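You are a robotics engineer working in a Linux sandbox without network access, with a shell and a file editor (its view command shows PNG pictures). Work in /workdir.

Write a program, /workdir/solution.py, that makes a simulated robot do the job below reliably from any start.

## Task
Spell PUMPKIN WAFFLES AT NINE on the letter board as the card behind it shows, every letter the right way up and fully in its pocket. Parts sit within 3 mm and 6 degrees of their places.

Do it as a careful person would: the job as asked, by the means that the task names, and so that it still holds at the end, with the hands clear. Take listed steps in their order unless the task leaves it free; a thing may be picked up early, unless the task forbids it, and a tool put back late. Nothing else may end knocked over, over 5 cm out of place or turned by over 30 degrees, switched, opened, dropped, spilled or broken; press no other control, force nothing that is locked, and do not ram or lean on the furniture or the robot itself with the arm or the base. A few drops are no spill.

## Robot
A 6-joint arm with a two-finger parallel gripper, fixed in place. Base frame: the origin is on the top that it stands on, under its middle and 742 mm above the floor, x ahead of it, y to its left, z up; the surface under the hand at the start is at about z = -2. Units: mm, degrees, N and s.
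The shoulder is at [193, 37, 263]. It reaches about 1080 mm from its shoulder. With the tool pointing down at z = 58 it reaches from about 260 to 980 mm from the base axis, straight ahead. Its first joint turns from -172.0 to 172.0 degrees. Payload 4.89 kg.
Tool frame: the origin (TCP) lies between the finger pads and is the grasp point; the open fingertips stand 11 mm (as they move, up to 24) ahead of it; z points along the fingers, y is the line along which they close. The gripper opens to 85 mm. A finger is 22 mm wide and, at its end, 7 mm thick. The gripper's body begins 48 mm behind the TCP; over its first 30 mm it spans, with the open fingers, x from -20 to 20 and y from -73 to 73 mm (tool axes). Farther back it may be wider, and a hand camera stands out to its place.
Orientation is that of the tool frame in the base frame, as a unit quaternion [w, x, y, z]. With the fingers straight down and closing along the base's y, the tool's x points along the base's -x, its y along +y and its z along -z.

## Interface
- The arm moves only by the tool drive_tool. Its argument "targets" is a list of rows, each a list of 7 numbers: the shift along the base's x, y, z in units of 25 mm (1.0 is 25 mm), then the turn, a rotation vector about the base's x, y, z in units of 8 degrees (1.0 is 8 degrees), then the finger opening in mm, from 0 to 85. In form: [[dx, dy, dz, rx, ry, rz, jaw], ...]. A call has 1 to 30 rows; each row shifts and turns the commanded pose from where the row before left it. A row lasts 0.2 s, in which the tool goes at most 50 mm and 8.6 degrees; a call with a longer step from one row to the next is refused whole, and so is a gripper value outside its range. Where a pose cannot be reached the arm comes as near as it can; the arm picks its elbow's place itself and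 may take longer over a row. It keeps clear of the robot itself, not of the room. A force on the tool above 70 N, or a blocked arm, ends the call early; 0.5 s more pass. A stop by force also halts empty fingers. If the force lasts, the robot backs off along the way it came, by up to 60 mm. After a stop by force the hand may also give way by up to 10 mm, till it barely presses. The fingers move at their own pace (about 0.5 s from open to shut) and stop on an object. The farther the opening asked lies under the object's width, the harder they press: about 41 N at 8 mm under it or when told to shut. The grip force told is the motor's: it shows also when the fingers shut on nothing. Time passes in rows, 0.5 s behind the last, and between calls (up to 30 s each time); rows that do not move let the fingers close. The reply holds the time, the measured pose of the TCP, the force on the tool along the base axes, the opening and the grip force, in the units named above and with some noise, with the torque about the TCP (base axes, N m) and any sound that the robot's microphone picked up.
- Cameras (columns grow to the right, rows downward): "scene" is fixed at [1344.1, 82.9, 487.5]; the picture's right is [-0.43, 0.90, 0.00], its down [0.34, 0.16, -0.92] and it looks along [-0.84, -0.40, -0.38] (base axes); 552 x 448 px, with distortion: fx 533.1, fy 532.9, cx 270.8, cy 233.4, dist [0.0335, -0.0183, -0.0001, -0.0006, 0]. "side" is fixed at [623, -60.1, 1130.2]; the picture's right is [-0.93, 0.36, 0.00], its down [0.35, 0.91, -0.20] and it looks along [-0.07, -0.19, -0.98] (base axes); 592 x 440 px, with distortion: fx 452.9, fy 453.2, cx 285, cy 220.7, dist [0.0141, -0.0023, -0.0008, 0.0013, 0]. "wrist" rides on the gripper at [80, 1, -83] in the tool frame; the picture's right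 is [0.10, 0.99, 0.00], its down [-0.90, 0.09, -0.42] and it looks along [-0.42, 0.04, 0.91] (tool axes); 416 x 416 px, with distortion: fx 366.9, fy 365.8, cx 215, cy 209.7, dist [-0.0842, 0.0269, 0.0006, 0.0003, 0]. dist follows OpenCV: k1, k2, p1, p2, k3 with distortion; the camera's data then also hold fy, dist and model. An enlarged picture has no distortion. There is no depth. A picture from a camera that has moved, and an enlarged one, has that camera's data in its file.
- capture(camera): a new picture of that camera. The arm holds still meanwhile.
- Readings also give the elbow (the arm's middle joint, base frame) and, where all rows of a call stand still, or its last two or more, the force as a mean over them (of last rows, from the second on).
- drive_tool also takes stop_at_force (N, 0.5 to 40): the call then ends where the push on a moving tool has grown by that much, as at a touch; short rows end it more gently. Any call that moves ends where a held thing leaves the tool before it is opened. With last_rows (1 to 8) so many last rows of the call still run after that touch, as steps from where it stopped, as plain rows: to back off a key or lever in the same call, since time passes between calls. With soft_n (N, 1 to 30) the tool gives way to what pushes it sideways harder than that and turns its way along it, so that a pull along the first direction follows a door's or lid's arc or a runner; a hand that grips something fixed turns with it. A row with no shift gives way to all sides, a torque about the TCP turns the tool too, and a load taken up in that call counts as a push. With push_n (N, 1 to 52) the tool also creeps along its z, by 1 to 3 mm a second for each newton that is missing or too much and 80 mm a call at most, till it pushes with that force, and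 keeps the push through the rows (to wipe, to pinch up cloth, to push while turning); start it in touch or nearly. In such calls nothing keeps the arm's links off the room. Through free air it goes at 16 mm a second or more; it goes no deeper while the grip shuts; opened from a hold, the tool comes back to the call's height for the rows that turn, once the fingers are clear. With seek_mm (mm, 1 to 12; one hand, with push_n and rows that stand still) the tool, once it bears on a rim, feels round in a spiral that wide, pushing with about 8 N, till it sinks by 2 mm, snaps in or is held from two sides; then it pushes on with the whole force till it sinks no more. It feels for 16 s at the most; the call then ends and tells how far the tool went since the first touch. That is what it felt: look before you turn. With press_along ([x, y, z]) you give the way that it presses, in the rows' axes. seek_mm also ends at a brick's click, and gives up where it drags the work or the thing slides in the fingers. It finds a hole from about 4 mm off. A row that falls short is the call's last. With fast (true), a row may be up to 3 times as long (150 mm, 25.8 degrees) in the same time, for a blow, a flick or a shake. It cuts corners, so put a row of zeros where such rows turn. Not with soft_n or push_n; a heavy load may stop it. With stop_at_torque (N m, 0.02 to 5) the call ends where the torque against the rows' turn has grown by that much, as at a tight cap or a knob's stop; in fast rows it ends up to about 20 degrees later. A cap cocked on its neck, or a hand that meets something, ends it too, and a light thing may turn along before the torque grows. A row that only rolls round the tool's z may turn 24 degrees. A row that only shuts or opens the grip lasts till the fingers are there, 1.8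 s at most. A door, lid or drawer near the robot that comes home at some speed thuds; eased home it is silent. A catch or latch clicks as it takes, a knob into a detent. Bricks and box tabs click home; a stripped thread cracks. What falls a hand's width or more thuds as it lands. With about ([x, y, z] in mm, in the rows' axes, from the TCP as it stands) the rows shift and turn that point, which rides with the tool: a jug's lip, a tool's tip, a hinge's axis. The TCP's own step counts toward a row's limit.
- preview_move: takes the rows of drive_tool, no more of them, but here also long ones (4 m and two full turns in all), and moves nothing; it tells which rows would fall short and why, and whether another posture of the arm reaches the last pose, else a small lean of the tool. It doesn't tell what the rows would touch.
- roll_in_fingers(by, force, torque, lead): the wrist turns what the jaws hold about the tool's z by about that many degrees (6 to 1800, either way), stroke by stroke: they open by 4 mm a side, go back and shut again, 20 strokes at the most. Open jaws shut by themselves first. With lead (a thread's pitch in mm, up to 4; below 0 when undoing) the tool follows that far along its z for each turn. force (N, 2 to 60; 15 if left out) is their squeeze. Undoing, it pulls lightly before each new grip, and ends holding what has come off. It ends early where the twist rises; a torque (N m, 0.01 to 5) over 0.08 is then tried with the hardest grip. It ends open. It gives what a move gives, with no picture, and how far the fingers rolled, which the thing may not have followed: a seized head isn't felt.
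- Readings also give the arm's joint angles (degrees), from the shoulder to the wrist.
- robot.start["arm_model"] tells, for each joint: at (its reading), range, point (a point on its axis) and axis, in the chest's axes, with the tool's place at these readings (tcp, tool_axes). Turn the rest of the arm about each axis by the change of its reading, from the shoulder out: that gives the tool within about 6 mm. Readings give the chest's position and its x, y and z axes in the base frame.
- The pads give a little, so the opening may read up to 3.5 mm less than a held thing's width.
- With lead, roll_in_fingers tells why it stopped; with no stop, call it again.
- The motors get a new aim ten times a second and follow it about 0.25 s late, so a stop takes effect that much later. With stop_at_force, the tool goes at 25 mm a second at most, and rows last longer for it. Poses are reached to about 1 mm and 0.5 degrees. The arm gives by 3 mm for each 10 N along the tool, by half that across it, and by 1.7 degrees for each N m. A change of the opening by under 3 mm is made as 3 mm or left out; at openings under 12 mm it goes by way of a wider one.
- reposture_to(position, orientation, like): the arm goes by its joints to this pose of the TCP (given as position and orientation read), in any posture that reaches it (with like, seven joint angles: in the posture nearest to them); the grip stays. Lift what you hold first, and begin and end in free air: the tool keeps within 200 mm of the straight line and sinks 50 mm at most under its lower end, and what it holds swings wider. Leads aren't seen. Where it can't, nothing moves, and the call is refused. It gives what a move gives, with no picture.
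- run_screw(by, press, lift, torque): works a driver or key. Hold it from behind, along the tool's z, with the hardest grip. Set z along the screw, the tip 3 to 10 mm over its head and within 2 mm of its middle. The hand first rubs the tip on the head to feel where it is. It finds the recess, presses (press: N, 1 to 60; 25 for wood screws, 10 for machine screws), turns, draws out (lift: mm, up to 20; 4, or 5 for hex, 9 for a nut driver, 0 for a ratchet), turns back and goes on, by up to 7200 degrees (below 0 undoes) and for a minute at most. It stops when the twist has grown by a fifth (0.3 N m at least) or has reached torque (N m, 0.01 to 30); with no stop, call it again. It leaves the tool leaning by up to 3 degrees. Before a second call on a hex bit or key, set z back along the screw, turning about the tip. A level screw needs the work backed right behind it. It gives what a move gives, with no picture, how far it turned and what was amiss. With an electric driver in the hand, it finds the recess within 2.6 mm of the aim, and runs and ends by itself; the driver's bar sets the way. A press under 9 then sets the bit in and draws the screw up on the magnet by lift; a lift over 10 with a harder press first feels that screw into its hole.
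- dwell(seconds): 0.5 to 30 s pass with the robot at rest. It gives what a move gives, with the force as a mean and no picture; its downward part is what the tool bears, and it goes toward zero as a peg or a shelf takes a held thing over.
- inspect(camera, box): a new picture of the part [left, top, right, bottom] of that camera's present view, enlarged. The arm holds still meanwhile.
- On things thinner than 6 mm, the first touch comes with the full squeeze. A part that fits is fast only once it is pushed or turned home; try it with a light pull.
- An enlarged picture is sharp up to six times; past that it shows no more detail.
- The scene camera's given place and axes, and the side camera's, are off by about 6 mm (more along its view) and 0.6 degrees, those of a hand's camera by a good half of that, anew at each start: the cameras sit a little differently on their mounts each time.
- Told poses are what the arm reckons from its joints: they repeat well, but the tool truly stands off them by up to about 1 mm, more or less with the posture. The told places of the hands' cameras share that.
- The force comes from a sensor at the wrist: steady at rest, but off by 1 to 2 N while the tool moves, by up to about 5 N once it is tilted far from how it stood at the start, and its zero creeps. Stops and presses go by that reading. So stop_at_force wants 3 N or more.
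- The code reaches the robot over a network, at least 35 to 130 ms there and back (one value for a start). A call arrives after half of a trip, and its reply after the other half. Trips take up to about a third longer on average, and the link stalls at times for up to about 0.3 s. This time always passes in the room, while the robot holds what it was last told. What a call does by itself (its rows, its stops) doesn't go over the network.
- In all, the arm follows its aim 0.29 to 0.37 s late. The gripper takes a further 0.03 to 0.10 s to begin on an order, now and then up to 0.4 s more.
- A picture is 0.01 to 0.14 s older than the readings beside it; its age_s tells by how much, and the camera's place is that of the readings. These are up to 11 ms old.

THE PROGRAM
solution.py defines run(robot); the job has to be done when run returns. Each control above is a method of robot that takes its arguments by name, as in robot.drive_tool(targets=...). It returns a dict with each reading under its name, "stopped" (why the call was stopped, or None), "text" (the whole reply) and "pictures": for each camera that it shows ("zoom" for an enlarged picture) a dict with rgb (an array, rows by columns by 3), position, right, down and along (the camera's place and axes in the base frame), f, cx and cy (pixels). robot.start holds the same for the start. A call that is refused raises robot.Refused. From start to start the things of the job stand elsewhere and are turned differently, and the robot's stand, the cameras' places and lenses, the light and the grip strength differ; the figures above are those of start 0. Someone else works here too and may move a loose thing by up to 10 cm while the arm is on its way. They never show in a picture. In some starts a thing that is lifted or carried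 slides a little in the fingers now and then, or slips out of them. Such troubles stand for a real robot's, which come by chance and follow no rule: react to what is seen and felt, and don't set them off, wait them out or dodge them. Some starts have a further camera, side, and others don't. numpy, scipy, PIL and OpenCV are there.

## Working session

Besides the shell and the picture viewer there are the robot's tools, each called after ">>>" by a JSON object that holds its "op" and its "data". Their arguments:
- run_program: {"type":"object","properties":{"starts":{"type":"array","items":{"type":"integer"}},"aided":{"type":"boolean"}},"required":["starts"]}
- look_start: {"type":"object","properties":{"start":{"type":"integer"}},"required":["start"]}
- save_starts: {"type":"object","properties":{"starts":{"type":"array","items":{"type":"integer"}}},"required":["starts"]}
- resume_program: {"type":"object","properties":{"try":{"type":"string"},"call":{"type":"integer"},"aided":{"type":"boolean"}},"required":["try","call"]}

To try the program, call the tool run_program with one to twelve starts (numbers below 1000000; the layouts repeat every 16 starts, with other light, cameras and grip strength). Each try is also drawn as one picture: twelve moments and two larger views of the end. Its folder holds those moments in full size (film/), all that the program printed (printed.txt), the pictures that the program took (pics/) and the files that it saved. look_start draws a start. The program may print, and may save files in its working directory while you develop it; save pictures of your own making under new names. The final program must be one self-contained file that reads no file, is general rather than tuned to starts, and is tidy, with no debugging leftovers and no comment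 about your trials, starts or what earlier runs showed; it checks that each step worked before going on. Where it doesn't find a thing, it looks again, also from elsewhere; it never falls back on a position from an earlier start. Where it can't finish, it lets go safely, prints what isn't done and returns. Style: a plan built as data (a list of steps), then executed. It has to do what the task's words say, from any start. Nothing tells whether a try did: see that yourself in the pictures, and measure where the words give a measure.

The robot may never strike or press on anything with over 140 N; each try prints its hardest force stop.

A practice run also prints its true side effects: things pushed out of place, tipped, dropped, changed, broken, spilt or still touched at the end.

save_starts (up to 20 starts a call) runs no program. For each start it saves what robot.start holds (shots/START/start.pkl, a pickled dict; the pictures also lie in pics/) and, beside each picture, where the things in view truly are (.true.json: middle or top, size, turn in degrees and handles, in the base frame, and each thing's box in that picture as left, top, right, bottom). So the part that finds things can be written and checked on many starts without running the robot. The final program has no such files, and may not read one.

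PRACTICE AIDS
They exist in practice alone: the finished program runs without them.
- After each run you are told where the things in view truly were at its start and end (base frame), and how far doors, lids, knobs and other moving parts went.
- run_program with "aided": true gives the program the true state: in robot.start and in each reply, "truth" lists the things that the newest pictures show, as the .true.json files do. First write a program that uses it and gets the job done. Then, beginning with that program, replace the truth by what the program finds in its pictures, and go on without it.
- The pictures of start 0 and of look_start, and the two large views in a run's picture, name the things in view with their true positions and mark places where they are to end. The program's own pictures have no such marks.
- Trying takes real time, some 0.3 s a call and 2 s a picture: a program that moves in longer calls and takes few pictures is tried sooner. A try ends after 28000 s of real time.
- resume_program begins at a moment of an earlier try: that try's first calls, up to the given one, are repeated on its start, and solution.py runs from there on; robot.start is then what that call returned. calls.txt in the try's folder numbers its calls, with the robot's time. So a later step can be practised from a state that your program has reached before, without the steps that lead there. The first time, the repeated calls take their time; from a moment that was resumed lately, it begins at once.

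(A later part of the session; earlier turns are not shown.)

View /workdir/dev/m.png

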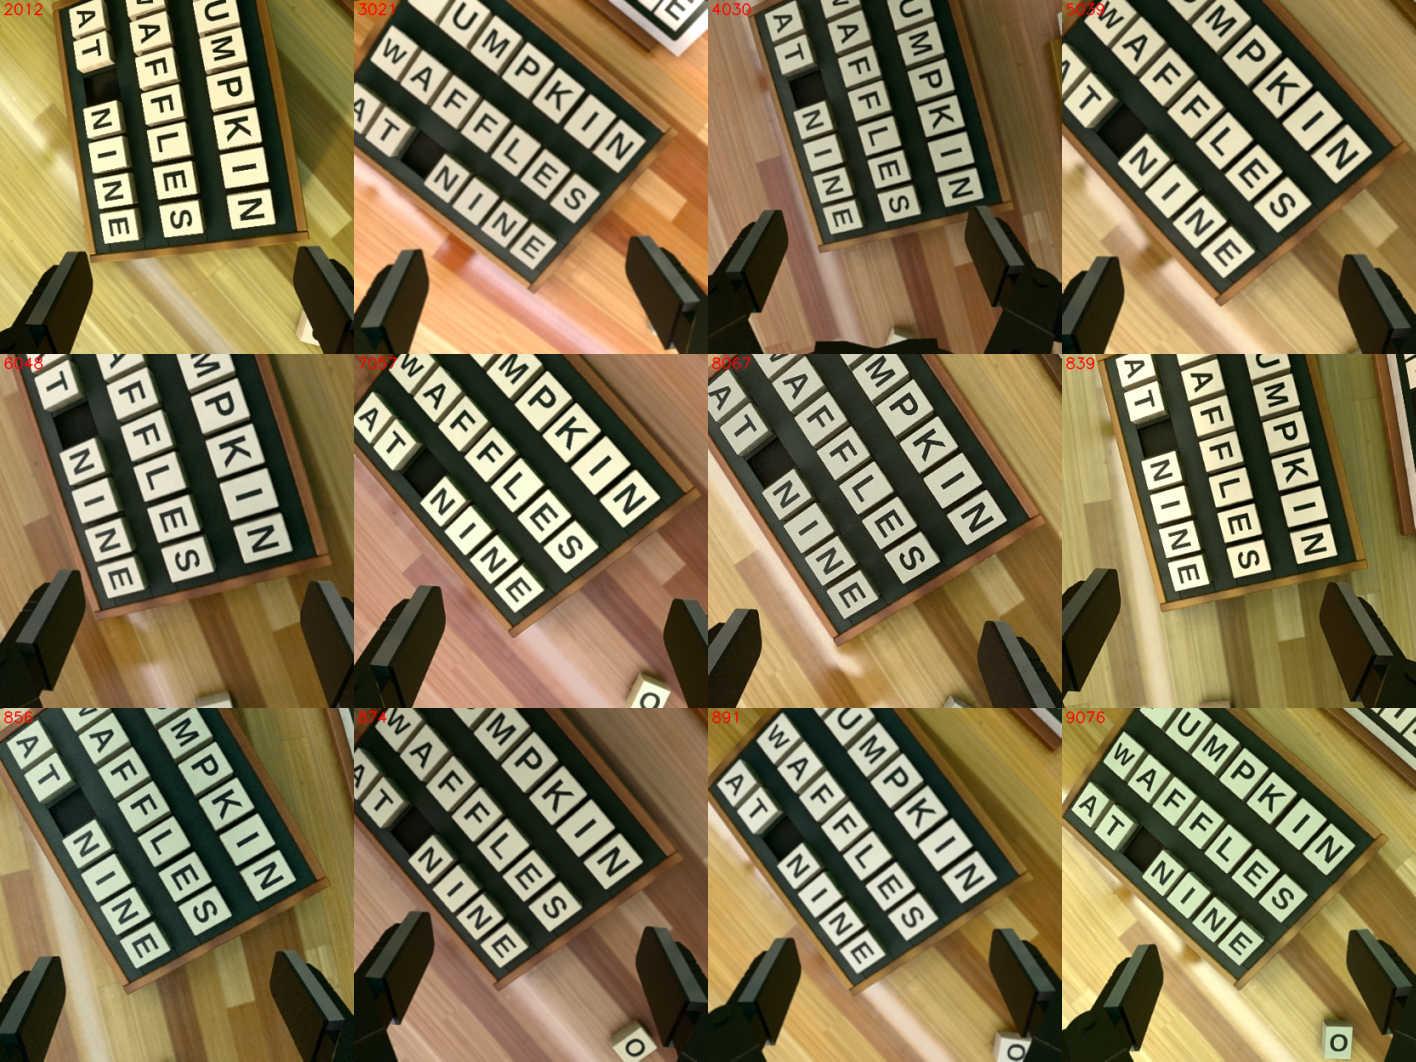

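View /workdir/runs/026_start3021/film.png

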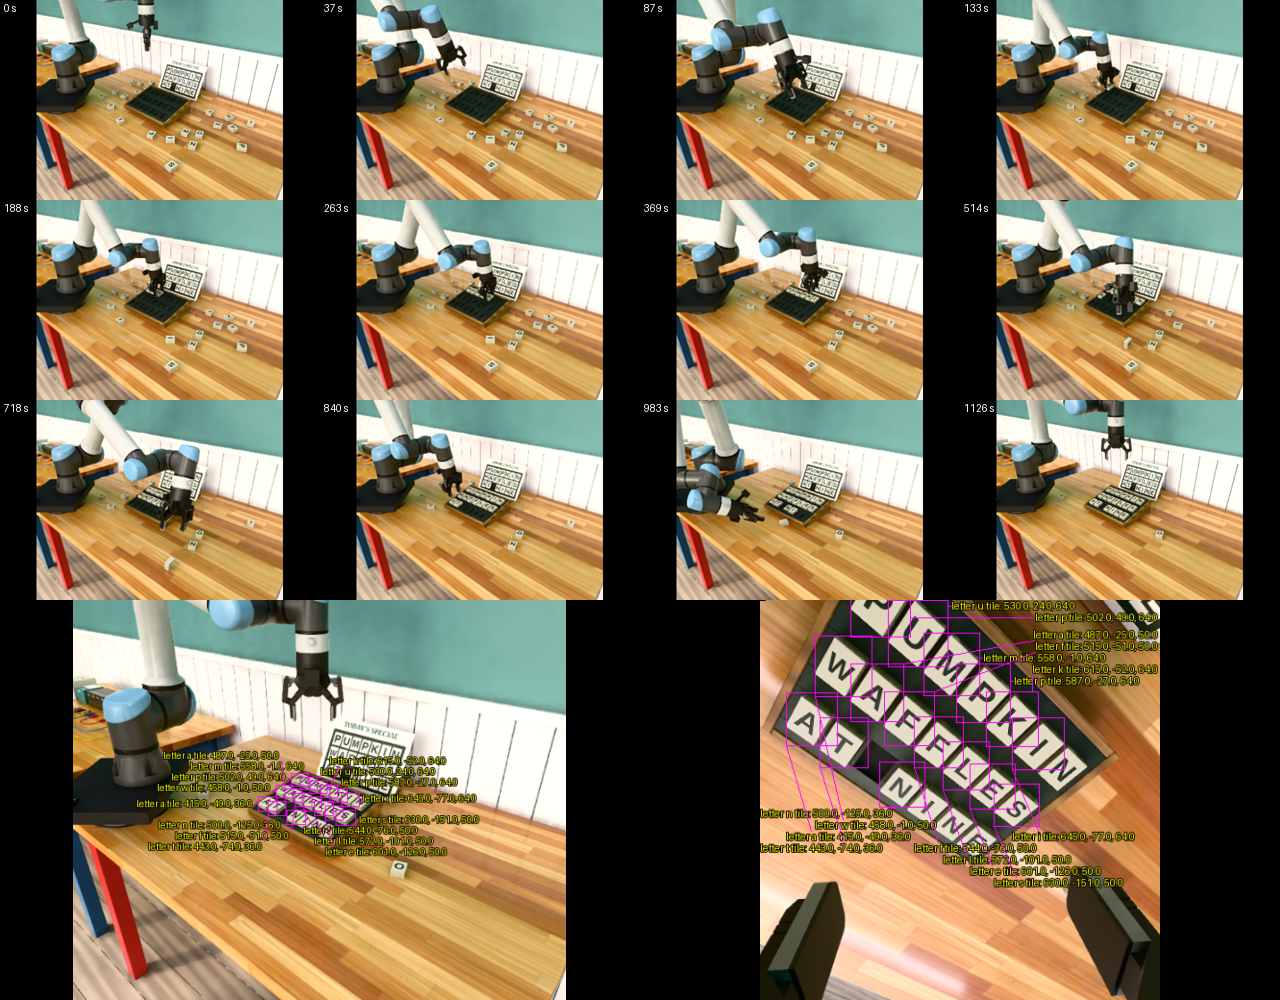

